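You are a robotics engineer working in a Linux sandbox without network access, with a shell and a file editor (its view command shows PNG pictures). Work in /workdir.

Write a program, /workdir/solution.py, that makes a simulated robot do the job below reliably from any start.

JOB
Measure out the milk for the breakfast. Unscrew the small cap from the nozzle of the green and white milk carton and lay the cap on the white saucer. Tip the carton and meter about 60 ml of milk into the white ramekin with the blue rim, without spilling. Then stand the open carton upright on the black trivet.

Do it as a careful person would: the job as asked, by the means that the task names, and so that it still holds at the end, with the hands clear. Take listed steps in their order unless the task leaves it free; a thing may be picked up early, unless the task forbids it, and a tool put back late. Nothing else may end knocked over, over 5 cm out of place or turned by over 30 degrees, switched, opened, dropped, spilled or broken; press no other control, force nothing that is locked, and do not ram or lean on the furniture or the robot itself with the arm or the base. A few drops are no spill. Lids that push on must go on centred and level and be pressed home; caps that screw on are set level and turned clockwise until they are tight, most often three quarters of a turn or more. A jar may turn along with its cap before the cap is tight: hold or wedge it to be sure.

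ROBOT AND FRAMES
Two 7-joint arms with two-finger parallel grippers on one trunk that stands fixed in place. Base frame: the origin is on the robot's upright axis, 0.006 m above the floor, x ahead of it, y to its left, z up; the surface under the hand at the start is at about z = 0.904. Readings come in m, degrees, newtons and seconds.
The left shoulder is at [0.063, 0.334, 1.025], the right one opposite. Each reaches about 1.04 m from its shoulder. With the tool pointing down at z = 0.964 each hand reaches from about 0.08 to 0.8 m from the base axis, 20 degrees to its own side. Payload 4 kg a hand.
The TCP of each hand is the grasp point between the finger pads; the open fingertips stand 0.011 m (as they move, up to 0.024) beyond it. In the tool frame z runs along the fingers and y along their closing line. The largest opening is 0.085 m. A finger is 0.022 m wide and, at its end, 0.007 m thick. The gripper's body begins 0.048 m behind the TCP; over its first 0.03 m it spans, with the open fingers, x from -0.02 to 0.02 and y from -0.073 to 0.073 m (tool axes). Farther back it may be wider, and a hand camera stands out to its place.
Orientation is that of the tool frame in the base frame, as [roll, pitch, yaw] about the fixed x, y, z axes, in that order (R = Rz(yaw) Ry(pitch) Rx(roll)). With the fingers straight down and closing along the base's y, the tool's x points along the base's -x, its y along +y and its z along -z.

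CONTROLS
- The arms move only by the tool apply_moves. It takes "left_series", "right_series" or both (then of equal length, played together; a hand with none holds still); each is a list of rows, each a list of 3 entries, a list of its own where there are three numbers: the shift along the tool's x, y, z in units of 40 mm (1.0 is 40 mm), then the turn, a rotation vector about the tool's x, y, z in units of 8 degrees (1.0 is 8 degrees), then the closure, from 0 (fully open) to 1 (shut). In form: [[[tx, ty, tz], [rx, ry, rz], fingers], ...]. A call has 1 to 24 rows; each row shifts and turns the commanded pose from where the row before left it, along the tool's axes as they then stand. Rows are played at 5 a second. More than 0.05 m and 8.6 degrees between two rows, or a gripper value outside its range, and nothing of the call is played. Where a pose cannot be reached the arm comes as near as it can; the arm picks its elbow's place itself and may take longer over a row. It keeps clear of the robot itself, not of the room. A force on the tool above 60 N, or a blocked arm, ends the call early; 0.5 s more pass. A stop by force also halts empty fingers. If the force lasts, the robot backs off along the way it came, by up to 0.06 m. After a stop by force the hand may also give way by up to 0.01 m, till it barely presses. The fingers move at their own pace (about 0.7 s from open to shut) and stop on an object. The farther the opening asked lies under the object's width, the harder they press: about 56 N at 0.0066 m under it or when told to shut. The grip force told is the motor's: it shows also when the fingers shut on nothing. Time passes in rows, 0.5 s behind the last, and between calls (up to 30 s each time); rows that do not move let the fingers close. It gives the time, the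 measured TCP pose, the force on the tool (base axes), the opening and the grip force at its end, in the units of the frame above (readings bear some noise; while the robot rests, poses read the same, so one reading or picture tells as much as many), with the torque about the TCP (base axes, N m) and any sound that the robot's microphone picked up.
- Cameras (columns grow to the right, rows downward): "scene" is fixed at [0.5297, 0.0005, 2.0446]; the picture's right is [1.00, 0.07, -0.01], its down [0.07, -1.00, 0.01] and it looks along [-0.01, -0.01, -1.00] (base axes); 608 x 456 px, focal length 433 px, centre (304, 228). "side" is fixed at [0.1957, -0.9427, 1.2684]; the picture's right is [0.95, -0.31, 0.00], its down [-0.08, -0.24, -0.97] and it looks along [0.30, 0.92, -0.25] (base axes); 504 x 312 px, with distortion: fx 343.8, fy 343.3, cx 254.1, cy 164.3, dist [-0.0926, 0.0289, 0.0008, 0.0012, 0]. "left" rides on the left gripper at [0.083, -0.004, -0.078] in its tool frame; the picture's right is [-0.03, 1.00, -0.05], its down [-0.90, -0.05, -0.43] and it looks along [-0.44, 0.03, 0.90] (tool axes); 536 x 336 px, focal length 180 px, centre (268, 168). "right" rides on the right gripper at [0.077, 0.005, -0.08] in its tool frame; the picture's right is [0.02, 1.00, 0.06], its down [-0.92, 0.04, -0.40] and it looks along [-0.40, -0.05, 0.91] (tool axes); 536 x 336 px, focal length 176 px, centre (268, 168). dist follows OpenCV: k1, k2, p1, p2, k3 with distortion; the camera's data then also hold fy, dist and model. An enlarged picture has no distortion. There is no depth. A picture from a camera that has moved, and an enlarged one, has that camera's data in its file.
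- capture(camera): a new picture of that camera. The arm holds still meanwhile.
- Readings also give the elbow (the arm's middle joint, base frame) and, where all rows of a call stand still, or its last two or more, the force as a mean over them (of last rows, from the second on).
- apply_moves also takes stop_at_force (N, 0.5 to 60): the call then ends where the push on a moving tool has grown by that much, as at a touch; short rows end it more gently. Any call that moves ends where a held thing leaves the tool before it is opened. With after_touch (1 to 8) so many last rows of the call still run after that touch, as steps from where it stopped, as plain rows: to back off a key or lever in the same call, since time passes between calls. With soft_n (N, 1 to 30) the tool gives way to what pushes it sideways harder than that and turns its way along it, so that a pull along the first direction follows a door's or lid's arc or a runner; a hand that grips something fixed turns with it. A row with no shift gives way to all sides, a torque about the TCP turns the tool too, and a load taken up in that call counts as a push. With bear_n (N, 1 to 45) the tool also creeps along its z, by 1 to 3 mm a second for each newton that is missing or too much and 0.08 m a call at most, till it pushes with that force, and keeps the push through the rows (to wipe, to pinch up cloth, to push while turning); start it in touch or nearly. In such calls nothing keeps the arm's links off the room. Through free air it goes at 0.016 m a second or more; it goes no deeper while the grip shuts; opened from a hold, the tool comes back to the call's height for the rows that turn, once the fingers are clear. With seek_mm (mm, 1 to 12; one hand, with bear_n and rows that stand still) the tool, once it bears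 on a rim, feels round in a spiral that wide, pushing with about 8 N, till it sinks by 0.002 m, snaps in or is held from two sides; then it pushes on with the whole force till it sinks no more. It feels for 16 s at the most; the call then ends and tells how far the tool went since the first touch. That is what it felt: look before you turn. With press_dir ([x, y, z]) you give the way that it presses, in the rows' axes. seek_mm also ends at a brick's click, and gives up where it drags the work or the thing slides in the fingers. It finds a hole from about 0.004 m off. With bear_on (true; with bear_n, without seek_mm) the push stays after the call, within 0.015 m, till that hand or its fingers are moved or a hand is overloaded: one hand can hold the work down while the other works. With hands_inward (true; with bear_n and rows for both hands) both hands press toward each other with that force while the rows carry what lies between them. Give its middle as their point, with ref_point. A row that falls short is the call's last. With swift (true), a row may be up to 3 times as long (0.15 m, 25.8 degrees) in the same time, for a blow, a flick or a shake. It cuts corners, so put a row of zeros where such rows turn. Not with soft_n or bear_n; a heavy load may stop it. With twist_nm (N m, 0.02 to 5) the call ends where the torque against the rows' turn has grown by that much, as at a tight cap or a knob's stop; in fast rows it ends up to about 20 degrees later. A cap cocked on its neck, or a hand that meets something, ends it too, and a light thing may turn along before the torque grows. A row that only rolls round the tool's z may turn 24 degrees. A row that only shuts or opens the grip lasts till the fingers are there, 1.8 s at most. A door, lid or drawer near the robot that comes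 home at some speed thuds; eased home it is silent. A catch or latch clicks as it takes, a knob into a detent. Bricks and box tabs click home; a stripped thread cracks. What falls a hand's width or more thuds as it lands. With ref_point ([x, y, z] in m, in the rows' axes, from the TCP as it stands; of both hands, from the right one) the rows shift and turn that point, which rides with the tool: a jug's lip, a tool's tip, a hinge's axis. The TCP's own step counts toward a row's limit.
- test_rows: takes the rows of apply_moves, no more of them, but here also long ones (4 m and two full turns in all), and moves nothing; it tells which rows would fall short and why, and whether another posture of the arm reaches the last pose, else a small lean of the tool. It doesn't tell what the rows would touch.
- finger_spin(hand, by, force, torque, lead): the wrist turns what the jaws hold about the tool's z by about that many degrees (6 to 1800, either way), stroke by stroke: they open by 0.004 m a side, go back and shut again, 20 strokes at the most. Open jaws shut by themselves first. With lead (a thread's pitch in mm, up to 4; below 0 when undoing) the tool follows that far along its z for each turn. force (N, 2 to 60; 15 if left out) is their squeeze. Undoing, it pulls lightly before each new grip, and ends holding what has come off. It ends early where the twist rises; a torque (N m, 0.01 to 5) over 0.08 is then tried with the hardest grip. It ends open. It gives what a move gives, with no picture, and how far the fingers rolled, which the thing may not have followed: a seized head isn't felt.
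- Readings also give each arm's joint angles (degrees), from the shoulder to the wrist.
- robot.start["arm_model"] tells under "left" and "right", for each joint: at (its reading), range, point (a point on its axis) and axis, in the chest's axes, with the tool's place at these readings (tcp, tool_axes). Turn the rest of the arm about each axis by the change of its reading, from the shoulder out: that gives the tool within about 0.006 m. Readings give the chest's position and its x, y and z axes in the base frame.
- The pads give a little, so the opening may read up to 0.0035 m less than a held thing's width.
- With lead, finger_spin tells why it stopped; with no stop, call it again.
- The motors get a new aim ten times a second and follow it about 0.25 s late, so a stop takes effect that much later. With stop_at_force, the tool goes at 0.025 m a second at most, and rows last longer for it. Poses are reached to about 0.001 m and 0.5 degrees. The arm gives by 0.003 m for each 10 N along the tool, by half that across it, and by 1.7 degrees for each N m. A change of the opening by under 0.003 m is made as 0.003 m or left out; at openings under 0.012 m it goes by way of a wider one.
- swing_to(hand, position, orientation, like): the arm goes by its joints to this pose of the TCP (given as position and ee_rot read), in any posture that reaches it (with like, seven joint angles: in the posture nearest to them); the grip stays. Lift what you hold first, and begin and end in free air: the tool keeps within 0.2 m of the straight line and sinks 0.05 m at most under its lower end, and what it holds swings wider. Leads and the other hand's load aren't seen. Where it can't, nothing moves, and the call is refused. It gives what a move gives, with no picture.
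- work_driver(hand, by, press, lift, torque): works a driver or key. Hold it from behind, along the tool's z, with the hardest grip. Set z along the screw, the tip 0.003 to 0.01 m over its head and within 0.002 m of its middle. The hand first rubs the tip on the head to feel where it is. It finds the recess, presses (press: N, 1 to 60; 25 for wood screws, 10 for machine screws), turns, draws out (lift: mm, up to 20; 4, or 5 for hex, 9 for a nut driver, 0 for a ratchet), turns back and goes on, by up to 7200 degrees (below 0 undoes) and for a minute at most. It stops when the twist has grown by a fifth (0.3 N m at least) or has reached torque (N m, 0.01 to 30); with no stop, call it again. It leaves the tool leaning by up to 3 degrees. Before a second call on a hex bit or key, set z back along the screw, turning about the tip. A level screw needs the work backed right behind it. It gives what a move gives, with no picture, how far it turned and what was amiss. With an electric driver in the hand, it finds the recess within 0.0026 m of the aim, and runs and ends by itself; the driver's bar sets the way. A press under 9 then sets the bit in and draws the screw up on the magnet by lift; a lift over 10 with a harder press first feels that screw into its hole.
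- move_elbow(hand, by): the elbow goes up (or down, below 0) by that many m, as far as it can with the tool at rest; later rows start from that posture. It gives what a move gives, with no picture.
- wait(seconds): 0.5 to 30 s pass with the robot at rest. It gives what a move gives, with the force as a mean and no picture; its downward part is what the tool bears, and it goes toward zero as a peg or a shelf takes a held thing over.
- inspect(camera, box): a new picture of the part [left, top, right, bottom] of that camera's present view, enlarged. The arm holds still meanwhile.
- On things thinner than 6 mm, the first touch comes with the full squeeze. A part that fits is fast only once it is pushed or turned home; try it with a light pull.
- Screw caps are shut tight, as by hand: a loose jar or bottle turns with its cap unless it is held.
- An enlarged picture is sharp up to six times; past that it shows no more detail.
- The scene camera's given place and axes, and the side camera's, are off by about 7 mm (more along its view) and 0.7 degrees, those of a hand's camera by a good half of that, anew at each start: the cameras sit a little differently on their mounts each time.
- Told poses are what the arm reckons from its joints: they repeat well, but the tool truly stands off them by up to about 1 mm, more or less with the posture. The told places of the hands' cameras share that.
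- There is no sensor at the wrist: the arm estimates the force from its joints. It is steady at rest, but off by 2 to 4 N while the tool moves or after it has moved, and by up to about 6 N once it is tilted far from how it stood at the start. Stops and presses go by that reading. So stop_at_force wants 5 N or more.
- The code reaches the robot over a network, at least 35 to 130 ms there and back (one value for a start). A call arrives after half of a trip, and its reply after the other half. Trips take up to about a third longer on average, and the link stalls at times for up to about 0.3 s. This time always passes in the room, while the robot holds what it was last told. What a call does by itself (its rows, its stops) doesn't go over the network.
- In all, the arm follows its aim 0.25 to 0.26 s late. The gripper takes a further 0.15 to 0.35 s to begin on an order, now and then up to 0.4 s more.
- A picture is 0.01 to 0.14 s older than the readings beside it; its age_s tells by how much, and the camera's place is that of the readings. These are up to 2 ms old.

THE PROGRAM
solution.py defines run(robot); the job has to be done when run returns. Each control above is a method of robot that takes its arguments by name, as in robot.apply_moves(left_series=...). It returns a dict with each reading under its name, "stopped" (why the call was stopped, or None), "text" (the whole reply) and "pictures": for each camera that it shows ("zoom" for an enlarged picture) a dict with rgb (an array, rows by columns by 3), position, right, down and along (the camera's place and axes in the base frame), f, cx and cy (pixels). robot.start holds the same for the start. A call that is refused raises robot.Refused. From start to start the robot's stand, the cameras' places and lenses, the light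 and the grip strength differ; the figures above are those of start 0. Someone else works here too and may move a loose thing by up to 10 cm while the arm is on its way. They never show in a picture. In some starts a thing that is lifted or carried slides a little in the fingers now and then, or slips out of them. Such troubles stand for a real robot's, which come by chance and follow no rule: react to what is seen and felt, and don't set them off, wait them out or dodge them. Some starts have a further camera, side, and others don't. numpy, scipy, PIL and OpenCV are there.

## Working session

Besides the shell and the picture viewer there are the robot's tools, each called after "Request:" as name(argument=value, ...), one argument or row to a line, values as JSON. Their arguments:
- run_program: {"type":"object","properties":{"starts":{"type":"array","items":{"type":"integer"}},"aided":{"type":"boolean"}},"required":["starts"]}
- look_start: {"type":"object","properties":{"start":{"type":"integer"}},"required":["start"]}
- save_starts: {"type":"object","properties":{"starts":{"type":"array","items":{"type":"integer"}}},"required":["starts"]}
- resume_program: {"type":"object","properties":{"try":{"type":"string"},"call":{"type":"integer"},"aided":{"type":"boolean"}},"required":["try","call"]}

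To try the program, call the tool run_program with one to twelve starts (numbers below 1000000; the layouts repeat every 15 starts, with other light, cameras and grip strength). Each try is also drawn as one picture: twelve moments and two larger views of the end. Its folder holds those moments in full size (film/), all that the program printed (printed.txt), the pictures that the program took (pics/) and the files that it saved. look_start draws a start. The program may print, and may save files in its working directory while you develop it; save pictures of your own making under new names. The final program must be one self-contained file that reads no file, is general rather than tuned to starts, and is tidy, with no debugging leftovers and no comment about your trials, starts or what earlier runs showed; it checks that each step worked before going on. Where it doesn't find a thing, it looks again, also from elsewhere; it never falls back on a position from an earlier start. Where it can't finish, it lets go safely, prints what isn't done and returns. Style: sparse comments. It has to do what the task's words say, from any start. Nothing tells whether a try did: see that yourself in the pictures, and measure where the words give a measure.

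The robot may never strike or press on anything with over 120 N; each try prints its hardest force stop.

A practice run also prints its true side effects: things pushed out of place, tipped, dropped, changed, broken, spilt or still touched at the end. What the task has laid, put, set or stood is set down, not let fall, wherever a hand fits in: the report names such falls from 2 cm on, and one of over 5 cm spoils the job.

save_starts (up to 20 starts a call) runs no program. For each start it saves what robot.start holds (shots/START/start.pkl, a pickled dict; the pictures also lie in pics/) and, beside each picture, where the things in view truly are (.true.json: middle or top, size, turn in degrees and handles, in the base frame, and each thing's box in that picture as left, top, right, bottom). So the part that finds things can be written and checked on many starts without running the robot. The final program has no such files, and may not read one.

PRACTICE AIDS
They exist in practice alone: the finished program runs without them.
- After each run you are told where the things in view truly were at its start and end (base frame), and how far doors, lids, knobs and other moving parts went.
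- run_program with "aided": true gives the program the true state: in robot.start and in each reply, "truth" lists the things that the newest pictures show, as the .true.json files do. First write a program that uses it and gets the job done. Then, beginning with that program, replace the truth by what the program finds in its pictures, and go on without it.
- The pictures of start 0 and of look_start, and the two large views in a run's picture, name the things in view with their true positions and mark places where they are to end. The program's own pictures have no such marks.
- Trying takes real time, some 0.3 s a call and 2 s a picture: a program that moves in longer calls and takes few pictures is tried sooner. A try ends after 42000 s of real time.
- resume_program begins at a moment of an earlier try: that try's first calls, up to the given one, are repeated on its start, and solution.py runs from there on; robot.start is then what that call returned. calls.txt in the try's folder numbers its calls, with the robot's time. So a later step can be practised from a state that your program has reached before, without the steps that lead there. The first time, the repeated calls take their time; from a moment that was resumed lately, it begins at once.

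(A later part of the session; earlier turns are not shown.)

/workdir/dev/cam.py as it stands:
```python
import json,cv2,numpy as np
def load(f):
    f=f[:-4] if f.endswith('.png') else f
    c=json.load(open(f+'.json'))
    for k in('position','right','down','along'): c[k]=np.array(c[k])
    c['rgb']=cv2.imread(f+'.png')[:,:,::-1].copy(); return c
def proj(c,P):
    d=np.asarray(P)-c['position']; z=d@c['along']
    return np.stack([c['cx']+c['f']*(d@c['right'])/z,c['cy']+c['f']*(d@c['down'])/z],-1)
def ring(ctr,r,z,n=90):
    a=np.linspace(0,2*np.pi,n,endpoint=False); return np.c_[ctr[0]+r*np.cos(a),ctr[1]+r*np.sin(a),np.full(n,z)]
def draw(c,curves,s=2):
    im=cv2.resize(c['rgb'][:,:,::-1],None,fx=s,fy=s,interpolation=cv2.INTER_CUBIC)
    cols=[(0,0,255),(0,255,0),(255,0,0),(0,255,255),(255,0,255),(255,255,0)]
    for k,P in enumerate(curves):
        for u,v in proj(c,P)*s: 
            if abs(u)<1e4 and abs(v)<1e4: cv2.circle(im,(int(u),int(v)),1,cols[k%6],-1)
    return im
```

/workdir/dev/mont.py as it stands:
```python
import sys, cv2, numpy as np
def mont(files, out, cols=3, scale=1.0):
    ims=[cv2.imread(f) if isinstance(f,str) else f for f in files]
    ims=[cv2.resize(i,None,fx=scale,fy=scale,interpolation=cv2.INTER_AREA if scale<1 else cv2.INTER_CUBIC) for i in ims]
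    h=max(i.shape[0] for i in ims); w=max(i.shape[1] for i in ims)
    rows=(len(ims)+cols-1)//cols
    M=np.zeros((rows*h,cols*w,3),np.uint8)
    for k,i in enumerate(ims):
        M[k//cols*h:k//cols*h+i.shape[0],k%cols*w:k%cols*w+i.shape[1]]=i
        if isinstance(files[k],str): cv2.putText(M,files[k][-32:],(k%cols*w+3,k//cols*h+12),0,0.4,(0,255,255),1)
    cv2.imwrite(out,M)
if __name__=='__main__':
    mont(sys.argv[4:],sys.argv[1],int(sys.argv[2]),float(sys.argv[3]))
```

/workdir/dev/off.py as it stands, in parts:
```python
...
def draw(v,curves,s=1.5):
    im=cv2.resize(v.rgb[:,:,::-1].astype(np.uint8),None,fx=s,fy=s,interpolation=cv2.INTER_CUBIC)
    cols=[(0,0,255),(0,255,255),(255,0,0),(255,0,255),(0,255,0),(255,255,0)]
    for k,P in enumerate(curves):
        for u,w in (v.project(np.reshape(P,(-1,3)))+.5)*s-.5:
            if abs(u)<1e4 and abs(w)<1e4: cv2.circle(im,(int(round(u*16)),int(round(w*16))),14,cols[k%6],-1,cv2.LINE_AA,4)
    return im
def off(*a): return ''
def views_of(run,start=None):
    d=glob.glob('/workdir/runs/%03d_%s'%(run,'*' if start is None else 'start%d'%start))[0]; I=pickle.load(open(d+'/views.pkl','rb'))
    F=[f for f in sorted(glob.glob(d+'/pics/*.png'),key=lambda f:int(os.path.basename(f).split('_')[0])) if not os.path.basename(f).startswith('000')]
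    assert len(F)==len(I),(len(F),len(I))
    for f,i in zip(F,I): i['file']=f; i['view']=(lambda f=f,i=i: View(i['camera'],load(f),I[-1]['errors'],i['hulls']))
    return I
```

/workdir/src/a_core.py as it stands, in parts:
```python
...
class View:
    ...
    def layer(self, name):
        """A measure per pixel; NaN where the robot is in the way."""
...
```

Request:
run_program(
  starts=[1,2,3,4,5,6,8,9,11,14],
  aided=true,
)

```text
start 1: the program ran to its end; ended at 111 s after 85 calls; force stops 0; side effects: none; picture: runs/010_start1/film.png
truly, at the start (base frame, m): shelf stable milk carton middle [0.509, -0.207, 0.999], turned -5.0 degrees; blue-rimmed ramekin middle [0.631, 0.162, 0.936], turned 3.0 degrees; trivet middle [0.717, -0.096, 0.913], turned -23.0 degrees; sifter lid middle [0.372, 0.162, 0.955], turned 49.0 degrees; breakfast bowl middle [0.364, -0.02, 0.939], turned -5.0 degrees; lid middle [0.509, -0.207, 1.091], turned -5.0 degrees; cinnamon shaker middle [0.372, 0.162, 0.928], turned 49.0 degrees; quarter-cup measure middle [0.493, 0.042, 0.917], turned 139.0 degrees; small plastic cup middle [0.531, 0.084, 0.923], turned -5.0 degrees; half-cup measure middle [0.499, 0.166, 0.921], turned -148.0 degrees; kitchen scale middle [0.326, -0.849, 0.914], turned -71.0 degrees; spoon middle [0.389, -0.182, 0.913], turned 52.0 degrees; glass measuring jug middle [0.36, 0.318, 0.952], turned 38.0 degrees; saucer middle [0.429, -0.361, 0.915], turned -3.0 degrees; kitchen scale tare button middle [0.262, -0.929, 0.924], slid to -0.0 (shut 0.0, open 0.002); apple middle [0.602, -0.654, 0.937], turned 69.0 degrees
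truly, at the end (base frame, m): shelf stable milk carton middle [0.718, -0.096, 1.016], turned -41.0 degrees; blue-rimmed ramekin middle [0.631, 0.162, 0.936], turned 3.0 degrees; trivet middle [0.717, -0.096, 0.913], turned -23.0 degrees; quarter-cup measure middle [0.493, 0.042, 0.917], turned 139.0 degrees; small plastic cup middle [0.531, 0.084, 0.923], turned -5.0 degrees; half-cup measure middle [0.499, 0.166, 0.921], turned -148.0 degrees; breakfast bowl middle [0.364, -0.02, 0.939], turned -5.0 degrees; spoon middle [0.389, -0.182, 0.913], turned 52.0 degrees; sifter lid middle [0.372, 0.162, 0.955], turned 49.0 degrees; kitchen scale middle [0.326, -0.849, 0.914], turned -71.0 degrees; lid middle [0.429, -0.363, 0.917], turned -41.0 degrees; eggshell middle [0.533, 0.277, 0.918], turned 39.0 degrees; cinnamon shaker middle [0.372, 0.162, 0.928], turned 49.0 degrees; saucer middle [0.429, -0.361, 0.915], turned -3.0 degrees; apple middle [0.602, -0.654, 0.937], turned 69.0 degrees; eggshell middle [0.517, 0.317, 0.926], turned -6.0 degrees
truly, parts that move: kitchen scale tare button slides from 0 (shut) to 2 (open) mm: -0 at the start, -0 to -0 on the way, -0 at the end
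real 224 s, 50 pictures

start 2: the program ran to its end; ended at 118 s after 83 calls; force stops 0; side effects: none; picture: runs/010_start2/film.png
truly, at the start (base frame, m): shelf stable milk carton middle [0.528, -0.227, 1.004], turned -5.0 degrees; blue-rimmed ramekin middle [0.658, 0.186, 0.941], turned 10.0 degrees; trivet middle [0.469, -0.4, 0.919], turned 5.0 degrees; sifter lid middle [0.342, 0.127, 0.96], turned 29.0 degrees; quarter-cup measure middle [0.51, 0.022, 0.922], turned 140.0 degrees; lid middle [0.528, -0.227, 1.096], turned -5.0 degrees; breakfast bowl middle [0.381, -0.041, 0.944], turned -5.0 degrees; small plastic cup middle [0.566, 0.067, 0.928], turned -17.0 degrees; half-cup measure middle [0.515, 0.145, 0.926], turned -148.0 degrees; cinnamon shaker middle [0.342, 0.127, 0.933], turned 29.0 degrees; eggshell middle [0.498, 0.236, 0.923], turned -35.0 degrees; spoon middle [0.385, -0.174, 0.918], turned 23.0 degrees; eggshell middle [0.532, 0.297, 0.931], turned -6.0 degrees; glass measuring jug middle [0.355, 0.363, 0.957], turned 61.0 degrees
truly, at the end (base frame, m): shelf stable milk carton middle [0.47, -0.4, 1.022], turned -51.0 degrees; blue-rimmed ramekin middle [0.658, 0.186, 0.941], turned 10.0 degrees; trivet middle [0.469, -0.4, 0.919], turned 5.0 degrees; spoon middle [0.385, -0.174, 0.918], turned 23.0 degrees; breakfast bowl middle [0.381, -0.041, 0.944], turned -5.0 degrees; kitchen scale middle [0.341, -0.87, 0.919], turned -78.0 degrees; quarter-cup measure middle [0.51, 0.022, 0.922], turned 140.0 degrees; apple middle [0.624, -0.649, 0.941], turned 42.0 degrees
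real 225 s, 49 pictures

start 3: the program ran to its end; ended at 102 s after 83 calls; force stops 0; side effects: milk is still touched; picture: runs/010_start3/film.png
truly, at the start (base frame, m): shelf stable milk carton middle [0.535, -0.157, 1.009], turned 0.0 degrees; blue-rimmed ramekin middle [0.622, 0.264, 0.946], turned 7.0 degrees; trivet middle [0.732, -0.022, 0.925], turned 8.0 degrees; lid middle [0.535, -0.157, 1.101], turned 0.0 degrees; sifter lid middle [0.33, 0.146, 0.965], turned -45.0 degrees; cinnamon shaker middle [0.33, 0.146, 0.938], turned -45.0 degrees; breakfast bowl middle [0.375, 0.018, 0.949], turned 0.0 degrees; spoon middle [0.419, -0.095, 0.923], turned 18.0 degrees; quarter-cup measure middle [0.498, 0.09, 0.926], turned 144.0 degrees; half-cup measure middle [0.494, 0.214, 0.931], turned -144.0 degrees; saucer middle [0.481, -0.311, 0.925], turned 14.0 degrees; small plastic cup middle [0.573, 0.155, 0.933], turned 38.0 degrees; eggshell middle [0.468, 0.316, 0.928], turned 2.0 degrees; dish soap pump middle [0.527, 0.434, 1.073], slid to -0.0 (shut 0.0, open 0.013); eggshell middle [0.499, 0.366, 0.937], turned -2.0 degrees; glass measuring jug middle [0.356, 0.452, 0.962], turned -15.0 degrees
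truly, at the end (base frame, m): shelf stable milk carton middle [0.535, -0.158, 1.067], turned 0.0 degrees; blue-rimmed ramekin middle [0.622, 0.264, 0.946], turned 7.0 degrees; trivet middle [0.732, -0.022, 0.925], turned 8.0 degrees; spoon middle [0.419, -0.095, 0.923], turned 18.0 degrees; lid middle [0.482, -0.312, 0.927], turned -33.0 degrees; saucer middle [0.482, -0.311, 0.925], turned 14.0 degrees; breakfast bowl middle [0.375, 0.018, 0.949], turned 0.0 degrees; quarter-cup measure middle [0.498, 0.09, 0.926], turned 144.0 degrees; small plastic cup middle [0.573, 0.155, 0.933], turned 38.0 degrees; kitchen scale middle [0.412, -0.797, 0.924], turned -75.0 degrees; sifter lid middle [0.33, 0.146, 0.965], turned -45.0 degrees; cinnamon shaker middle [0.33, 0.146, 0.938], turned -45.0 degrees; half-cup measure middle [0.494, 0.214, 0.931], turned -144.0 degrees
truly, parts that move: dish soap pump slides from 0 (shut) to 13 (open) mm: -0 at the start, -0 to -0 on the way, -0 at the end
TROUBLE the ramekin is not to be seen
real 207 s, 56 pictures

start 4: the program ran to its end; ended at 118 s after 81 calls; force stops 0; side effects: none; picture: runs/010_start4/film.png
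truly, at the start (base frame, m): shelf stable milk carton middle [0.557, -0.172, 1.007], turned 5.0 degrees; blue-rimmed ramekin middle [0.624, 0.228, 0.944], turned 39.0 degrees; trivet middle [0.492, -0.363, 0.921], turned 13.0 degrees; lid middle [0.557, -0.172, 1.099], turned 5.0 degrees; quarter-cup measure middle [0.496, 0.071, 0.924], turned 149.0 degrees; breakfast bowl middle [0.38, -0.014, 0.946], turned 5.0 degrees; sifter lid middle [0.348, 0.207, 0.963], turned 37.0 degrees; spoon middle [0.416, -0.159, 0.921], turned 45.0 degrees; small plastic cup middle [0.587, 0.139, 0.931], turned -37.0 degrees; half-cup measure middle [0.48, 0.193, 0.929], turned -138.0 degrees; cinnamon shaker middle [0.348, 0.207, 0.936], turned 37.0 degrees; eggshell middle [0.489, 0.31, 0.926], turned 12.0 degrees; glass measuring jug middle [0.348, 0.333, 0.96], turned 9.0 degrees; saucer middle [0.732, -0.042, 0.923], turned 3.0 degrees; eggshell middle [0.471, 0.345, 0.935], turned 5.0 degrees
truly, at the end (base frame, m): shelf stable milk carton middle [0.493, -0.363, 1.024], turned -50.0 degrees; blue-rimmed ramekin middle [0.624, 0.228, 0.944], turned 39.0 degrees; trivet middle [0.492, -0.363, 0.921], turned 13.0 degrees; spoon middle [0.416, -0.159, 0.921], turned 45.0 degrees; breakfast bowl middle [0.38, -0.014, 0.946], turned 5.0 degrees; quarter-cup measure middle [0.496, 0.071, 0.924], turned 149.0 degrees; kitchen scale middle [0.503, -0.836, 0.922], turned -83.0 degrees
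truly, parts that move: cane syrup bottle flip lid turns from 0 (shut) to 150 (open) degrees: -0 at the start, -0 to -0 on the way, -0 at the end; kitchen scale tare button slides from 0 (shut) to 2 (open) mm: -0 at the start, -0 to -0 on the way, -0 at the end
real 224 s, 47 pictures

start 5: the program ran to its end; ended at 113 s after 84 calls; force stops 0; side effects: none; picture: runs/010_start5/film.png
truly, at the start (base frame, m): shelf stable milk carton middle [0.569, -0.214, 1.002], turned -1.0 degrees; blue-rimmed ramekin middle [0.667, 0.188, 0.94], turned 29.0 degrees; trivet middle [0.753, -0.11, 0.917], turned -12.0 degrees; lid middle [0.569, -0.214, 1.094], turned -1.0 degrees; breakfast bowl middle [0.412, -0.036, 0.942], turned -1.0 degrees; quarter-cup measure middle [0.537, 0.034, 0.92], turned 143.0 degrees; sifter lid middle [0.373, 0.218, 0.958], turned 35.0 degrees; spoon middle [0.41, -0.205, 0.917], turned 44.0 degrees; half-cup measure middle [0.536, 0.157, 0.925], turned -145.0 degrees; small plastic cup middle [0.607, 0.078, 0.927], turned -13.0 degrees; cinnamon shaker middle [0.373, 0.218, 0.932], turned 35.0 degrees; saucer middle [0.493, -0.407, 0.918], turned -3.0 degrees; eggshell middle [0.468, 0.258, 0.921], turned 18.0 degrees; eggshell middle [0.545, 0.309, 0.931], turned -3.0 degrees; cane syrup bottle flip lid middle [0.583, -0.594, 1.072], turned to -0.0 degrees (shut 0.0, open 150.0); glass measuring jug middle [0.379, 0.362, 0.956], turned 44.0 degrees
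truly, at the end (base frame, m): shelf stable milk carton middle [0.753, -0.11, 1.02], turned -41.0 degrees; blue-rimmed ramekin middle [0.667, 0.188, 0.94], turned 29.0 degrees; trivet middle [0.753, -0.11, 0.917], turned -12.0 degrees; quarter-cup measure middle [0.537, 0.034, 0.92], turned 143.0 degrees; small plastic cup middle [0.607, 0.078, 0.927], turned -13.0 degrees; cane syrup bottle flip lid middle [0.583, -0.594, 1.072], turned to -0.0 degrees (shut 0.0, open 150.0); half-cup measure middle [0.536, 0.157, 0.925], turned -145.0 degrees; breakfast bowl middle [0.412, -0.036, 0.942], turned -1.0 degrees; cane syrup bottle middle [0.582, -0.594, 0.988], turned 130.0 degrees; dish soap pump middle [0.795, 0.306, 1.067], slid to -0.0 (shut 0.0, open 0.013); spoon middle [0.41, -0.205, 0.917], turned 44.0 degrees; lid middle [0.492, -0.407, 0.92], turned -36.0 degrees; saucer middle [0.493, -0.407, 0.918], turned -3.0 degrees; bag of trail mix middle [0.872, -0.338, 1.003], turned 84.0 degrees; dish soap middle [0.788, 0.313, 0.977], turned 136.0 degrees; kitchen scale middle [0.421, -0.885, 0.917], turned -59.0 degrees
truly, parts that move: cane syrup bottle flip lid turns from 0 (shut) to 150 (open) degrees: -0 at the start, -0 to -0 on the way, -0 at the end; dish soap pump slides from 0 (shut) to 13 (open) mm: -0 at the start, -0 to -0 on the way, -0 at the end
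real 210 s, 50 pictures

start 6: the program ran to its end; ended at 108 s after 80 calls; force stops 0; side effects: quarter cup was pushed out of place; picture: runs/010_start6/film.png
truly, at the start (base frame, m): shelf stable milk carton middle [0.536, -0.166, 1.002], turned 5.0 degrees; blue-rimmed ramekin middle [0.586, 0.25, 0.94], turned 42.0 degrees; trivet middle [0.716, -0.057, 0.917], turned 23.0 degrees; sifter lid middle [0.33, 0.226, 0.958], turned -18.0 degrees; breakfast bowl middle [0.36, -0.006, 0.942], turned 5.0 degrees; cinnamon shaker middle [0.33, 0.226, 0.932], turned -18.0 degrees; quarter-cup measure middle [0.477, 0.077, 0.92], turned 149.0 degrees; half-cup measure middle [0.462, 0.199, 0.925], turned -139.0 degrees; lid middle [0.536, -0.166, 1.094], turned 5.0 degrees; small plastic cup middle [0.542, 0.149, 0.927], turned -37.0 degrees; eggshell middle [0.37, 0.308, 0.922], turned -38.0 degrees; spoon middle [0.388, -0.136, 0.917], turned 23.0 degrees; glass measuring jug middle [0.284, 0.401, 0.956], turned -16.0 degrees; eggshell middle [0.503, 0.354, 0.93], turned 3.0 degrees; kitchen scale middle [0.449, -0.842, 0.917], turned -65.0 degrees; dish soap pump middle [0.658, -0.414, 1.067], slid to -0.0 (shut 0.0, open 0.013)
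truly, at the end (base frame, m): shelf stable milk carton middle [0.714, -0.057, 1.02], turned -40.0 degrees; blue-rimmed ramekin middle [0.586, 0.25, 0.94], turned 42.0 degrees; trivet middle [0.716, -0.057, 0.917], turned 23.0 degrees; small plastic cup middle [0.539, 0.17, 0.927], turned -23.0 degrees; quarter-cup measure middle [0.456, 0.123, 0.92], turned 172.0 degrees; half-cup measure middle [0.462, 0.199, 0.925], turned -139.0 degrees; breakfast bowl middle [0.36, -0.006, 0.942], turned 5.0 degrees; cane syrup bottle flip lid middle [0.887, -0.242, 1.071], turned to -0.0 degrees (shut 0.0, open 150.0); spoon middle [0.388, -0.136, 0.917], turned 23.0 degrees; kitchen scale middle [0.449, -0.842, 0.917], turned -65.0 degrees; cane syrup bottle middle [0.887, -0.242, 0.988], turned -179.0 degrees; sifter lid middle [0.33, 0.226, 0.958], turned -18.0 degrees; lid middle [0.478, -0.331, 0.92], turned -26.0 degrees; dish soap pump middle [0.658, -0.414, 1.067], slid to -0.0 (shut 0.0, open 0.013); saucer middle [0.48, -0.327, 0.918], turned 10.0 degrees
truly, parts that move: dish soap pump slides from 0 (shut) to 13 (open) mm: -0 at the start, -0 to -0 on the way, -0 at the end; cane syrup bottle flip lid turns from 0 (shut) to 150 (open) degrees: -0 at the start, -0 to -0 on the way, -0 at the end
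real 216 s, 45 pictures

start 8: the program ran to its end; ended at 114 s after 100 calls; force stops 0; side effects: none; picture: runs/010_start8/film.png
truly, at the start (base frame, m): shelf stable milk carton middle [0.551, -0.199, 1.005], turned 1.0 degrees; blue-rimmed ramekin middle [0.649, 0.179, 0.942], turned 10.0 degrees; trivet middle [0.492, -0.363, 0.92], turned -17.0 degrees; lid middle [0.551, -0.199, 1.097], turned 1.0 degrees; sifter lid middle [0.375, 0.128, 0.961], turned -17.0 degrees; breakfast bowl middle [0.387, -0.028, 0.945], turned 1.0 degrees; quarter-cup measure middle [0.509, 0.047, 0.923], turned 145.0 degrees; small plastic cup middle [0.568, 0.088, 0.929], turned -17.0 degrees; cinnamon shaker middle [0.375, 0.128, 0.934], turned -17.0 degrees; half-cup measure middle [0.502, 0.17, 0.927], turned -142.0 degrees; spoon middle [0.426, -0.139, 0.919], turned 22.0 degrees; eggshell middle [0.446, 0.271, 0.924], turned 24.0 degrees; eggshell middle [0.49, 0.331, 0.932], turned -29.0 degrees; saucer middle [0.735, -0.102, 0.921], turned 17.0 degrees; canister lid middle [0.562, 0.423, 1.046], turned -41.0 degrees; glass measuring jug middle [0.389, 0.392, 0.958], turned -36.0 degrees
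truly, at the end (base frame, m): shelf stable milk carton middle [0.495, -0.361, 1.023], turned -50.0 degrees; blue-rimmed ramekin middle [0.649, 0.179, 0.942], turned 10.0 degrees; trivet middle [0.492, -0.363, 0.92], turned -17.0 degrees; spoon middle [0.426, -0.139, 0.919], turned 22.0 degrees; breakfast bowl middle [0.387, -0.028, 0.945], turned 1.0 degrees; kitchen scale middle [0.417, -0.866, 0.92], turned -111.0 degrees; quarter-cup measure middle [0.509, 0.047, 0.923], turned 145.0 degrees; lid middle [0.736, -0.102, 0.923], turned 164.0 degrees; saucer middle [0.734, -0.102, 0.921], turned 17.0 degrees
truly, parts that move: cane syrup bottle flip lid turns from 0 (shut) to 150 (open) degrees: -0 at the start, -0 to -0 on the way, -0 at the end; kitchen scale tare button slides from 0 (shut) to 2 (open) mm: -0 at the start, -0 to -0 on the way, -0 at the end
TROUBLE the carton is not to be seen
real 215 s, 66 pictures

start 9: the program ran to its end; ended at 132 s after 77 calls; force stops 0; side effects: none; picture: runs/010_start9/film.png
truly, at the start (base frame, m): shelf stable milk carton middle [0.579, -0.14, 1.001], turned 2.0 degrees; blue-rimmed ramekin middle [0.657, 0.276, 0.938], turned 6.0 degrees; trivet middle [0.762, -0.014, 0.917], turned -8.0 degrees; lid middle [0.579, -0.14, 1.093], turned 2.0 degrees; sifter lid middle [0.389, 0.275, 0.957], turned -26.0 degrees; breakfast bowl middle [0.411, 0.027, 0.941], turned 2.0 degrees; spoon middle [0.431, -0.142, 0.915], turned -35.0 degrees; cinnamon shaker middle [0.389, 0.275, 0.93], turned -26.0 degrees; quarter-cup measure middle [0.531, 0.105, 0.919], turned 147.0 degrees; half-cup measure middle [0.521, 0.228, 0.923], turned -141.0 degrees; small plastic cup middle [0.583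, 0.152, 0.925], turned -15.0 degrees; saucer middle [0.506, -0.31, 0.917], turned 12.0 degrees; eggshell middle [0.482, 0.329, 0.92], turned -1.0 degrees; glass measuring jug middle [0.375, 0.429, 0.954], turned -15.0 degrees; eggshell middle [0.52, 0.38, 0.928], turned 1.0 degrees
truly, at the end (base frame, m): shelf stable milk carton middle [0.763, -0.019, 1.02], turned -35.0 degrees; blue-rimmed ramekin middle [0.657, 0.276, 0.938], turned 6.0 degrees; trivet middle [0.762, -0.014, 0.917], turned -8.0 degrees; quarter-cup measure middle [0.531, 0.105, 0.919], turned 147.0 degrees; small plastic cup middle [0.583, 0.152, 0.925], turned -15.0 degrees; kitchen scale tare button middle [0.366, -0.752, 0.926], slid to -0.0 (shut 0.0, open 0.002); half-cup measure middle [0.521, 0.228, 0.923], turned -141.0 degrees; breakfast bowl middle [0.411, 0.027, 0.941], turned 2.0 degrees; kitchen scale middle [0.466, -0.731, 0.916], turned -111.0 degrees; dish soap pump middle [1.014, -0.06, 1.066], slid to -0.0 (shut 0.0, open 0.013); spoon middle [0.431, -0.142, 0.915], turned -35.0 degrees; cane syrup bottle flip lid middle [0.964, -0.209, 1.074], turned to -0.0 degrees (shut 0.0, open 150.0); dish soap middle [1.007, -0.067, 0.976], turned -136.0 degrees; sifter lid middle [0.389, 0.275, 0.957], turned -26.0 degrees; eggshell middle [0.482, 0.329, 0.92], turned -1.0 degrees; cane syrup bottle middle [0.964, -0.209, 0.988], turned 34.0 degrees
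truly, parts that move: cane syrup bottle flip lid turns from 0 (shut) to 150 (open) degrees: -0 at the start, -0 to -0 on the way, -0 at the end; dish soap pump slides from 0 (shut) to 13 (open) mm: -0 at the start, -0 to -0 on the way, -0 at the end; kitchen scale tare button slides from 0 (shut) to 2 (open) mm: -0 at the start, -0 to -0 on the way, -0 at the end
real 247 s, 43 pictures

start 11: the program ran to its end; ended at 132 s after 81 calls; force stops 0; side effects: none; picture: runs/010_start11/film.png
truly, at the start (base frame, m): shelf stable milk carton middle [0.548, -0.192, 1.004], turned 1.0 degrees; blue-rimmed ramekin middle [0.637, 0.192, 0.941], turned 34.0 degrees; trivet middle [0.464, -0.368, 0.919], turned -13.0 degrees; lid middle [0.548, -0.192, 1.096], turned 1.0 degrees; sifter lid middle [0.332, 0.151, 0.959], turned -25.0 degrees; breakfast bowl middle [0.383, -0.022, 0.943], turned 1.0 degrees; cinnamon shaker middle [0.332, 0.151, 0.933], turned -25.0 degrees; quarter-cup measure middle [0.504, 0.054, 0.921], turned 146.0 degrees; spoon middle [0.428, -0.168, 0.918], turned 43.0 degrees; small plastic cup middle [0.564, 0.106, 0.928], turned -20.0 degrees; half-cup measure middle [0.497, 0.177, 0.926], turned -142.0 degrees; glass measuring jug middle [0.367, 0.303, 0.957], turned -21.0 degrees; eggshell middle [0.526, 0.287, 0.923], turned 23.0 degrees; eggshell middle [0.498, 0.329, 0.931], turned 0.0 degrees
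truly, at the end (base frame, m): shelf stable milk carton middle [0.464, -0.367, 1.022], turned -50.0 degrees; blue-rimmed ramekin middle [0.637, 0.192, 0.941], turned 34.0 degrees; trivet middle [0.464, -0.368, 0.919], turned -13.0 degrees; spoon middle [0.428, -0.168, 0.918], turned 43.0 degrees; kitchen scale tare button middle [0.33, -0.792, 0.929], slid to -0.0 (shut 0.0, open 0.002); breakfast bowl middle [0.383, -0.022, 0.943], turned 1.0 degrees; kitchen scale middle [0.432, -0.796, 0.919], turned -124.0 degrees; quarter-cup measure middle [0.504, 0.054, 0.921], turned 146.0 degrees
truly, parts that move: kitchen scale tare button slides from 0 (shut) to 2 (open) mm: -0 at the start, -0 to -0 on the way, -0 at the end
real 249 s, 47 pictures

start 14: the program ran to its end; ended at 139 s after 102 calls; force stops 0; side effects: none; picture: runs/010_start14/film.png
truly, at the start (base frame, m): shelf stable milk carton middle [0.545, -0.292, 0.997], turned -6.0 degrees; blue-rimmed ramekin middle [0.679, 0.061, 0.934], turned 22.0 degrees; trivet middle [0.76, -0.227, 0.912], turned 8.0 degrees; lid middle [0.545, -0.292, 1.089], turned -6.0 degrees; sifter lid middle [0.372, 0.032, 0.953], turned -8.0 degrees; cinnamon shaker middle [0.372, 0.032, 0.926], turned -8.0 degrees; breakfast bowl middle [0.405, -0.101, 0.936], turned -6.0 degrees; spoon middle [0.432, -0.27, 0.911], turned 57.0 degrees; quarter-cup measure middle [0.535, -0.042, 0.914], turned 138.0 degrees; small plastic cup middle [0.589, -0.003, 0.921], turned 0.0 degrees; half-cup measure middle [0.545, 0.081, 0.919], turned -150.0 degrees; eggshell middle [0.503, 0.189, 0.916], turned 15.0 degrees; saucer middle [0.44, -0.466, 0.913], turned -19.0 degrees; eggshell middle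 [0.567, 0.231, 0.923], turned -8.0 degrees; glass measuring jug middle [0.463, 0.291, 0.95], turned 3.0 degrees
truly, at the end (base frame, m): shelf stable milk carton middle [0.757, -0.226, 1.015], turned -46.0 degrees; blue-rimmed ramekin middle [0.679, 0.061, 0.934], turned 22.0 degrees; trivet middle [0.76, -0.227, 0.912], turned 8.0 degrees; cane syrup bottle flip lid middle [0.488, -0.73, 1.073], turned to -0.0 degrees (shut 0.0, open 150.0); quarter-cup measure middle [0.535, -0.042, 0.914], turned 138.0 degrees; small plastic cup middle [0.589, -0.003, 0.921], turned 0.0 degrees; cane syrup bottle middle [0.488, -0.73, 0.986], turned -52.0 degrees; lid middle [0.441, -0.467, 0.915], turned 135.0 degrees; half-cup measure middle [0.545, 0.081, 0.919], turned -150.0 degrees; saucer middle [0.44, -0.466, 0.913], turned -19.0 degrees; breakfast bowl middle [0.405, -0.101, 0.936], turned -6.0 degrees; spoon middle [0.432, -0.27, 0.911], turned 57.0 degrees; sifter lid middle [0.372, 0.032, 0.953], turned -8.0 degrees; cinnamon shaker middle [0.372, 0.032, 0.926], turned -8.0 degrees; bag of trail mix middle [0.805, -0.497, 0.998], turned 143.0 degrees; kitchen scale middle [0.338, -0.932, 0.912], turned -146.0 degrees
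truly, parts that move: cane syrup bottle flip lid turns from 0 (shut) to 150 (open) degrees: -0 at the start, -0 to -0 on the way, -0 at the end
TROUBLE the carton is not to be seen
real 271 s, 67 pictures
```

```bash
cd /workdir; grep -H "TRUTH" runs/010_*/log.txt | cut -c1-170 | grep -v "carton\| lid " | head; grep -B6 -m1 "TRUTH moved quarter" runs/010_start6/log.txt | cut -c1-200; for s in 3 8 14; do echo == $s; grep "confirm" runs/010_start$s/log.txt | tail -12 | head -5| cut -c1-160; done; grep -h "^hold" runs/010_*/log.txt | cut -c1-150
```

```text
runs/010_start6/log.txt:   TRUTH moved small plastic cup [0.542, 0.149, 0.927] -37.0 -> [0.539, 0.17, 0.927] -23.0 0
runs/010_start6/log.txt:   TRUTH moved quarter-cup measure [0.477, 0.077, 0.92] 149.0 -> [0.456, 0.123, 0.92] 172.0 7
   TRUTH moved shelf stable milk carton [0.537, -0.168, 1.002] 4.0 -> [0.533, -0.168, 1.017] 2.0 0
#62 lift_carton l t91.1 (5s) [ 0.516  -0.1694  1.083 ] F [-1.9, 3.1, -2.1] w 0.0556 24.6 [ 62  50 -20  87 -71 -92  47]
hold [-0.0059 -0.006  -0.0072  0.    ] -1.5 0.04789537505099648 [ 0.0596 -0.0021  0.0209] true centre in tool [-0.066  -0.0006  0.017 ] tilt 0
confirm ramekin ['scene', 'left'] [0.5852 0.2502 0.9721 0.0422] q 0.79 seen 1.38 off [-0.8  0.2]
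   TRUTH moved shelf stable milk carton [0.533, -0.168, 1.017] 2.0 -> [0.583, 0.129, 1.019] 14.0 0
   TRUTH moved small plastic cup [0.542, 0.149, 0.927] -37.0 -> [0.539, 0.17, 0.927] -23.0 0
   TRUTH moved quarter-cup measure [0.477, 0.077, 0.92] 149.0 -> [0.456, 0.123, 0.92] 172.0 7
== 3
confirm carton ['left'] [ 0.5367 -0.1567  1.0918 -0.112 ] q 0.77 seen 1.00 off [1.7 0.3]
confirm carton ['left'] [ 0.5383 -0.1574  1.0937  0.4064] q 0.75 seen 1.00 off [ 3.3 -0.4]
confirm carton ['left', 'right'] [ 0.5375 -0.1583  1.0924 -0.2239] q 0.82 seen 1.51 off [ 1.5 -1.3]
confirm saucer ['left', 'right'] [ 0.4812 -0.3157  0.9334  0.0753] q 0.88 seen 1.12 off [ 0.2 -4.7]
confirm saucer ['right'] [ 0.4811 -0.313   0.9334  0.076 ] q 0.83 seen 0.79 off [ 0.1 -2. ]
== 8
confirm saucer ['scene', 'right'] [ 0.7344 -0.1021  0.9291  0.0758] q 0.93 seen 0.73 off [-0.6 -0.1]
confirm saucer ['right'] [ 0.7346 -0.1021  0.9291  0.0754] q 0.90 seen 0.77 off [-0.4 -0.1]
confirm ramekin ['scene', 'left'] [0.6492 0.1798 0.9721 0.0422] q 0.83 seen 0.90 off [0.2 0.8]
confirm ramekin ['scene'] [0.6491 0.1798 0.9721 0.0422] q 0.95 seen 0.42 off [0.1 0.8]
confirm trivet ['scene', 'right'] [ 0.4912 -0.3619  0.9271  0.0849] q 0.74 seen 1.50 off [-0.8  1.1]
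== 14
confirm carton ['left', 'right'] [ 0.5449 -0.2919  1.0791 -3.2135] q 0.64 seen 1.51 off [-0.1  0.1]
confirm saucer ['right'] [ 0.4397 -0.4667  0.9211  0.0745] q 0.95 seen 0.67 off [-0.3 -0.7]
confirm saucer ['right'] [ 0.4414 -0.4655  0.9211  0.0749] q 0.85 seen 0.79 off [1.4 0.5]
confirm ramekin ['scene', 'left'] [0.6785 0.0596 0.9641 0.0422] q 0.81 seen 1.06 off [-0.5 -1.4]
confirm ramekin ['scene'] [0.6784 0.0597 0.9641 0.0422] q 0.88 seen 0.46 off [-0.6 -1.3]
hold [0.0008 0.0004 0.0005 0.    ] 0.0 0.7149350517674496 [0.061  0.0004 0.0143] true centre in tool [-0.0205 -0.0004  0.0138] tilt 0
hold [0.0012 0.0001 0.0005 0.    ] 0.0 0.6009944614611173 [0.061  0.0004 0.0143] true centre in tool [-0.0209  0.0001  0.0137] tilt 0
hold [0.0011 0.     0.0006 0.    ] 0.0 0.77131145878842 [0.061  0.0004 0.0143] true centre in tool [-0.0205  0.0003  0.0137] tilt 0
hold [0.0021 0.     0.001  0.    ] 0.0 0.7333111010099712 [0.061  0.0004 0.0143] true centre in tool [-0.0203  0.0005  0.0148] tilt 0
hold [ 0.0016  0.0001 -0.0012  0.    ] 0.0 0.7351190667403372 [0.0631 0.0005 0.0138] true centre in tool [-0.0216  0.0005  0.0133] tilt 0
hold [ 0.0016 -0.0001 -0.0011  0.    ] 0.0 0.7327529003745631 [0.0631 0.0005 0.0138] true centre in tool [-0.0213  0.0007  0.0131] tilt 0
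hold [ 0.002  -0.0006 -0.0087  0.    ] -0.7 0.7591985903288189 [0.0631 0.0005 0.0138] true centre in tool [-0.028   0.0013  0.0124] tilt 0
hold [ 0.002  -0.0001 -0.0082  0.    ] -0.7 0.771955690885845 [0.0631 0.0005 0.0138] true centre in tool [-0.0274  0.0002  0.0137] tilt 0
hold [ 0.002  -0.0002  0.0012  0.    ] 0.0 0.6429112584967362 [ 0.0607 -0.0011  0.0146] true centre in tool [-0.0191 -0.0006  0.0148] tilt 0
hold [ 0.0025 -0.0004  0.0013  0.    ] 0.0 0.5932977576004831 [ 0.0607 -0.0011  0.0146] true centre in tool [-0.019  -0.0002  0.015 ] tilt 0
hold [ 0.0035 -0.0004  0.0012  0.    ] 0.0 0.7152418839304071 [ 0.0607 -0.0011  0.0146] true centre in tool [-0.0198 -0.0004  0.0155] tilt 0
hold [-0.0045 -0.0042  0.003   0.    ] 0.7 0.44145021940532486 [ 0.0607 -0.0011  0.0146] true centre in tool [-0.0194 -0.0012  0.0148] tilt 0
hold [ 0.0031 -0.0011  0.0012  0.    ] 0.0 0.5613420887997276 [ 0.0612 -0.0012  0.0152] true centre in tool [-0.0197  0.0002  0.0161] tilt 0
hold [ 0.0025 -0.0013  0.0015  0.    ] 0.0 0.5393378107171309 [ 0.0612 -0.0012  0.0152] true centre in tool [-0.0198 -0.0004  0.0164] tilt 0
hold [ 0.0028 -0.0016  0.0015  0.    ] 0.0 0.6974407999139083 [ 0.0612 -0.0012  0.0152] true centre in tool [-0.0192 -0.0002  0.0159] tilt 0
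hold [ 0.0026 -0.0022  0.0011  0.    ] 0.0 0.7205219268798828 [ 0.0612 -0.0012  0.0152] true centre in tool [-0.0198  0.0004  0.0152] tilt 0
hold [-0.0006  0.0018  0.0014  0.    ] 0.0 0.7508755734092311 [0.0611 0.0022 0.0143] true centre in tool [-0.0224  0.0005  0.0131] tilt 0
hold [-0.0006  0.0016  0.0017  0.    ] 0.0 0.75519471419485 [0.0611 0.0022 0.0143] true centre in tool [-0.0221  0.0006  0.0123] tilt 0
hold [ 0.0015 -0.0006  0.0009  0.    ] 0.0 0.64952594355533 [ 0.0606 -0.0006  0.0151] true centre in tool [-0.0202 -0.0003  0.0148] tilt 0
hold [ 0.0011 -0.0008  0.0013  0.    ] 0.0 0.6354921742489463 [ 0.0606 -0.0006  0.0151] true centre in tool [-0.02   -0.0003  0.0143] tilt 0
hold [ 0.0009 -0.0011  0.0008  0.    ] 0.0 0.6720879705328691 [ 0.0606 -0.0006  0.0151] true centre in tool [-0.0206 -0.0002  0.0145] tilt 0
hold [ 0.0016 -0.0005 -0.0025  0.    ] -0.7 0.7378948111283151 [ 0.0606 -0.0006  0.0151] true centre in tool [-0.0234 -0.      0.0147] tilt 1
hold [ 0.003  -0.0001 -0.0017  0.    ] 0.0 0.7760705947875977 [0.0641 0.0001 0.014 ] true centre in tool [-0.0208  0.0004  0.0147] tilt 0
hold [ 0.0028 -0.0002 -0.0019  0.    ] 0.0 0.7687841716565584 [0.0641 0.0001 0.014 ] true centre in tool [-0.021   0.0003  0.0142] tilt 0
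hold [ 0.0029 -0.0007 -0.0018  0.    ] 0.0 0.7909513272737202 [0.0641 0.0001 0.014 ] true centre in tool [-0.0213  0.0001  0.0146] tilt 0
hold [ 0.0038 -0.0007 -0.0014  0.    ] 0.0 0.7939495287443462 [0.0641 0.0001 0.014 ] true centre in tool [-0.0213  0.0005  0.0151] tilt 0
hold [ 0.0043 -0.002   0.0001  0.    ] 0.0 0.6938673320569491 [ 0.0596 -0.0021  0.0209] true centre in tool [-0.0227 -0.0002  0.021 ] tilt 0
hold [-0.0059 -0.006  -0.0072  0.    ] -1.5 0.04789537505099648 [ 0.0596 -0.0021  0.0209] true centre in tool [-0.066  -0.0006  0.017 ] tilt 0
hold [ 0.0028  0.005  -0.003   0.    ] 3.8 0.02388155460357666 [ 0.0596 -0.0021  0.0209] true centre in tool [-0.0663 -0.0011  0.0165] tilt 0
hold [-0.0102 -0.0016  0.0007  0.    ] 5.2 0.002699944533799824 [ 0.0596 -0.0021  0.0209] true centre in tool [-0.0661 -0.0005  0.0166] tilt 0
hold [ 0.0032 -0.0003  0.0017  0.    ] 0.0 0.6917190551757812 [0.0613 0.0001 0.0142] true centre in tool [-0.0206 -0.0003  0.0143] tilt 0
hold [ 0.0022 -0.0005 -0.0022  0.    ] 0.0 0.7113688619513261 [0.0613 0.0001 0.0142] true centre in tool [-0.0236  0.      0.0136] tilt 0
hold [-0.0025  0.0097 -0.0003  0.    ] 5.3 0.2996606324848376 [0.0613 0.0001 0.0142] true centre in tool [-0.0282 -0.0002  0.0139] tilt 0
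hold [-0.0028 -0.004  -0.0106  0.    ] 0.8 0.3461494445800781 [0.0613 0.0001 0.0142] true centre in tool [-0.0344  0.0002  0.0132] tilt 0
hold [ 0.0041 -0.0038 -0.0017  0.    ] 0.0 0.6843742069445158 [ 0.0647 -0.0038  0.0145] true centre in tool [-0.018  -0.0003  0.0152] tilt 0
hold [ 0.0042 -0.0037 -0.002   0.    ] -0.7 0.6624158056158769 [ 0.0647 -0.0038  0.0145] true centre in tool [-0.0183 -0.0003  0.0145] tilt 0
hold [ 0.004  -0.0041 -0.0016  0.    ] 0.0 0.724858886317203 [ 0.0647 -0.0038  0.0145] true centre in tool [-0.0172  0.0005  0.0151] tilt 0
hold [ 0.0047 -0.0042 -0.0017  0.    ] -0.7 0.7532765237908614 [ 0.0647 -0.0038  0.0145] true centre in tool [-0.017  -0.0001  0.015 ] tilt 0
```

```bash
cd /workdir && for s in 3 8 14; do echo == $s; grep "confirm" runs/010_start$s/log.txt | tail -7 | head -3| cut -c1-160; done; for s in 1 2 3 4 5 6 8 9 11 14; do echo $s $(grep calibrate runs/010_start$s/log.txt | tail -1 | cut -c1-28) $(grep "^flange" runs/010_start$s/log.txt | sed 's/np.float..//g' | cut -c1-170); done; grep -B4 -A1 "#62 lift" runs/010_start6/log.txt | cut -c1-170;  grep -A3 "close_on" runs/010_start6/log.txt | head -6 | cut -c1-170; grep "unscrew" runs/010_start6/log.txt | cut -c1-250
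```

```text
== 3
confirm ramekin ['scene', 'left'] [0.6243 0.2722 0.9764 0.0422] q 0.36 seen 1.32 off [2.3 8.2]
confirm ramekin ['scene', 'left'] [0.6245 0.2722 0.9764 0.0422] q 0.34 seen 1.32 off [2.5 8.2]
confirm ramekin ['left', 'right'] [ 0.7597 -0.6293  0.9764  0.0422] q 0.16 seen 2.00 off [ 137.7 -893.3]
== 8
confirm trivet ['scene', 'right'] [ 0.4955 -0.3613  0.9271  0.0852] q 0.65 seen 1.08 off [3.5 1.7]
confirm carton ['scene', 'left'] [  0.4872  -0.3657   1.0871 -50.112 ] q 0.41 seen 1.95 off [-7.8 -4.7]
confirm carton ['scene', 'left'] [  0.4876  -0.3653   1.088  -50.0954] q 0.41 seen 1.95 off [-7.4 -4.3]
== 14
confirm trivet ['scene', 'right'] [ 0.7612 -0.2268  0.9191  0.0844] q 0.71 seen 1.48 off [1.2 0.2]
confirm trivet ['scene', 'right'] [ 0.7576 -0.2256  0.9191  0.0848] q 0.67 seen 0.88 off [-2.4  1.4]
confirm carton ['scene', 'left', 'right'] [  0.7566  -0.2352   1.0792 -46.3143] q 0.33 seen 2.75 off [-0.4 -9.2]
1 calibrate 1072 0.08 [904.6 flange [ 0.5096 -0.2073 1.0804 -5.085 ] ((0.8295245103433099), (1.4791666666666667)) off [ 0.6 -0.3] 0.17578745728000023
2 calibrate 929 0.08 [910.3 - flange [ 0.5273 -0.2265 1.0849 -4.6576] ((0.6184647300026633), (1.375)) off [-0.7 1.5] 0.17460824191999968
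3 calibrate 1131 0.11 [914.4 flange [ 0.5368 -0.1592 1.0926 -0.2239] ((0.7303562666240492), (1.5833333333333335)) off [ 0.8 -2.2] 0.1781349427200003
4 calibrate 1107 0.09 [913.1 flange [ 0.5572 -0.1716 1.0878 5.7358] ((0.7126518249511719), (1.6666666666666665)) off [0.2 0.4] 0.17460917631999995
5 calibrate 1080 0.1 [909.8 - flange [ 0.5683 -0.2134 1.0879 -0.3451] ((0.7833788322679924), (1.375)) off [-0.7 -0.4] 0.17809063680000004
6 calibrate 1072 0.12 [910.1 flange [ 0.5367 -0.166 1.0842 3.6339] ((0.5759909873784974), (1.7916666666666665)) off [-0.3 2. ] 0.1740658867199999
8 calibrate 688 0.12 [910.1 - flange [ 0.5517 -0.2 1.087 0.3546] ((0.5130811662816289), (1.3958333333333333)) off [-0.3 -0. ] 0.17694864768000007
9 calibrate 696 0.09 [907.5 flange [ 0.5795 -0.1383 1.0841 2.5875] ((0.4394537095100649), (1.2916666666666667)) off [-0.5 1.7] 0.1765040012800002
11 calibrate 1045 0.09 [909.4 flange [ 0.5517 -0.1926 1.0888 1.9596] ((0.7730523245675224), (1.4583333333333333)) off [0.7 0.4] 0.17938197631999964
14 calibrate 970 0.09 [902.1 - flange [ 0.5449 -0.2913 1.0769 -3.2135] ((0.6792178086831536), (1.4791666666666667)) off [-0.1 0.7] 0.1748109363199999
#59 lay_cap r t84.9 (4s) [ 0.4799 -0.3281  1.1603] F [1.3, 0.4, -0.6] w 0.0408 0.1 [  -6   15   -8   68    2   97 -107]
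#60 park_right r t88.3 (6s) [ 0.28   -0.6002  1.2109] F [1.8, 0.9, 0.6] w 0.0408 0.1 [-40   6  13  70  -1 104 -37]
hold [ 0.0043 -0.002   0.0001  0.    ] 0.0 0.6938673320569491 [ 0.0596 -0.0021  0.0209] true centre in tool [-0.0227 -0.0002  0.021 ] tilt 0
   TRUTH moved shelf stable milk carton [0.537, -0.168, 1.002] 4.0 -> [0.533, -0.168, 1.017] 2.0 0
#62 lift_carton l t91.1 (5s) [ 0.516  -0.1694  1.083 ] F [-1.9, 3.1, -2.1] w 0.0556 24.6 [ 62  50 -20  87 -71 -92  47]
hold [-0.0059 -0.006  -0.0072  0.    ] -1.5 0.04789537505099648 [ 0.0596 -0.0021  0.0209] true centre in tool [-0.066  -0.0006  0.017 ] tilt 0
#31 close_on_carton l t30.2 (1s) [ 0.5166 -0.1695  1.0248] F [-0.7, 1.0, 1.6] w 0.0663 0.1 [ 62  56 -20  87 -69 -94  41]
#32 close_on_carton l t32.2 (3s) [ 0.5161 -0.1691  1.0245] F [-0.9, 1.3, 1.1] w 0.0619 0.1 [ 62  56 -20  88 -69 -94  41] stopped in row 3 (left hand): the held thing left
#33 close_on_carton l t33.4 (2s) [ 0.516  -0.1692  1.0246] F [-1.3, 1.2, 1.4] w 0.0567 5.9 [ 62  56 -20  88 -69 -94  41]
#34 close_on_carton l t35.0 (3s) [ 0.5159 -0.1692  1.0246] F [-1.1, 1.3, 1.8] w 0.0556 26.4 [ 62  56 -20  88 -69 -94  40]
#35 unscrew r t36.8 (3s) [ 0.42   -0.4201  1.2001] F [0.4, 1.2, -0.1] w 0.0424 0.1 [-22   9 -10  68   2 103 -58]
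#36 unscrew r t39.8 (5s) [ 0.5306 -0.1686  1.1463] F [0.5, 0.6, -0.3] w 0.0424 0.1 [ 11  28 -16  53   8 101 -94]
#35 unscrew r t36.8 (3s) [ 0.42   -0.4201  1.2001] F [0.4, 1.2, -0.1] w 0.0424 0.1 [-22   9 -10  68   2 103 -58]
#36 unscrew r t39.8 (5s) [ 0.5306 -0.1686  1.1463] F [0.5, 0.6, -0.3] w 0.0424 0.1 [ 11  28 -16  53   8 101 -94]
#41 unscrew r t41.2 (2s) [ 0.5371 -0.1665  1.1297] F [0.1, 0.2, 0.6] w 0.0424 0.2 [ 11  28 -16  55   8  98 -94]
#42 unscrew r t43.0 (4s) [ 0.537  -0.1648  1.1129] F [0.4, 0.3, -0.4] w 0.0424 0.1 [ 10  28 -16  58   7  94 -94]
#43 unscrew r t55.0 (31s) [ 0.5406 -0.1669  1.1209] F [1.7, 0.0, -0.8] w 0.0268 59.5 [ -9  41 -71  55  40 105 166] fingers rolled: -280.0 strokes: 2 stopped: it has come off its thread and is still held
#44 unscrew r t56.6 (4s) [ 0.5408 -0.1671  1.1352] F [1.1, 0.8, -1.9] w 0.0268 36.9 [ -8  41 -70  52  40 107 167]
```

```bash
cd /workdir && python3 - <<'E'
exec(open('/workdir/dev/off.py').read())
ims=[]
def show(i):
    v=i['view'](); im=draw(v,[],1); hid=np.isnan(v.layer('light')); im[hid]=im[hid]*0.7+np.array([0,0,60]); ims.append(cv2.resize(im,(480,int(480*im.shape[0]/im.shape[1]))))
I=views_of(10,3); K=[i for i in I if 'pour' in i['stack']]; print([(i['camera'],i['zoom']) for i in K[:6]])
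for i in K[:4]: show(i)
for s in (8,14):
    I=views_of(10,s); K=[i for i in I if 'stand_carton' in i['stack'] and i.get('thing')=='carton']
    for i in K[:2]: show(i)
I=views_of(10,6); K=[i for i in I if 'check_hold' in i['stack']]
for i in K[:2]: show(i)
I=views_of(10,8); K=[i for i in I if 'check_hold' in i['stack']]
show(K[-1])
I=views_of(10,14); K=[i for i in I if 'check_hold' in i['stack']]
show(K[-1])
mont(ims,'dev/o.png',4,1)
E
```

```text
[('scene', True), ('left', True), ('scene', False), ('left', False), ('right', False), ('scene', True)]
```

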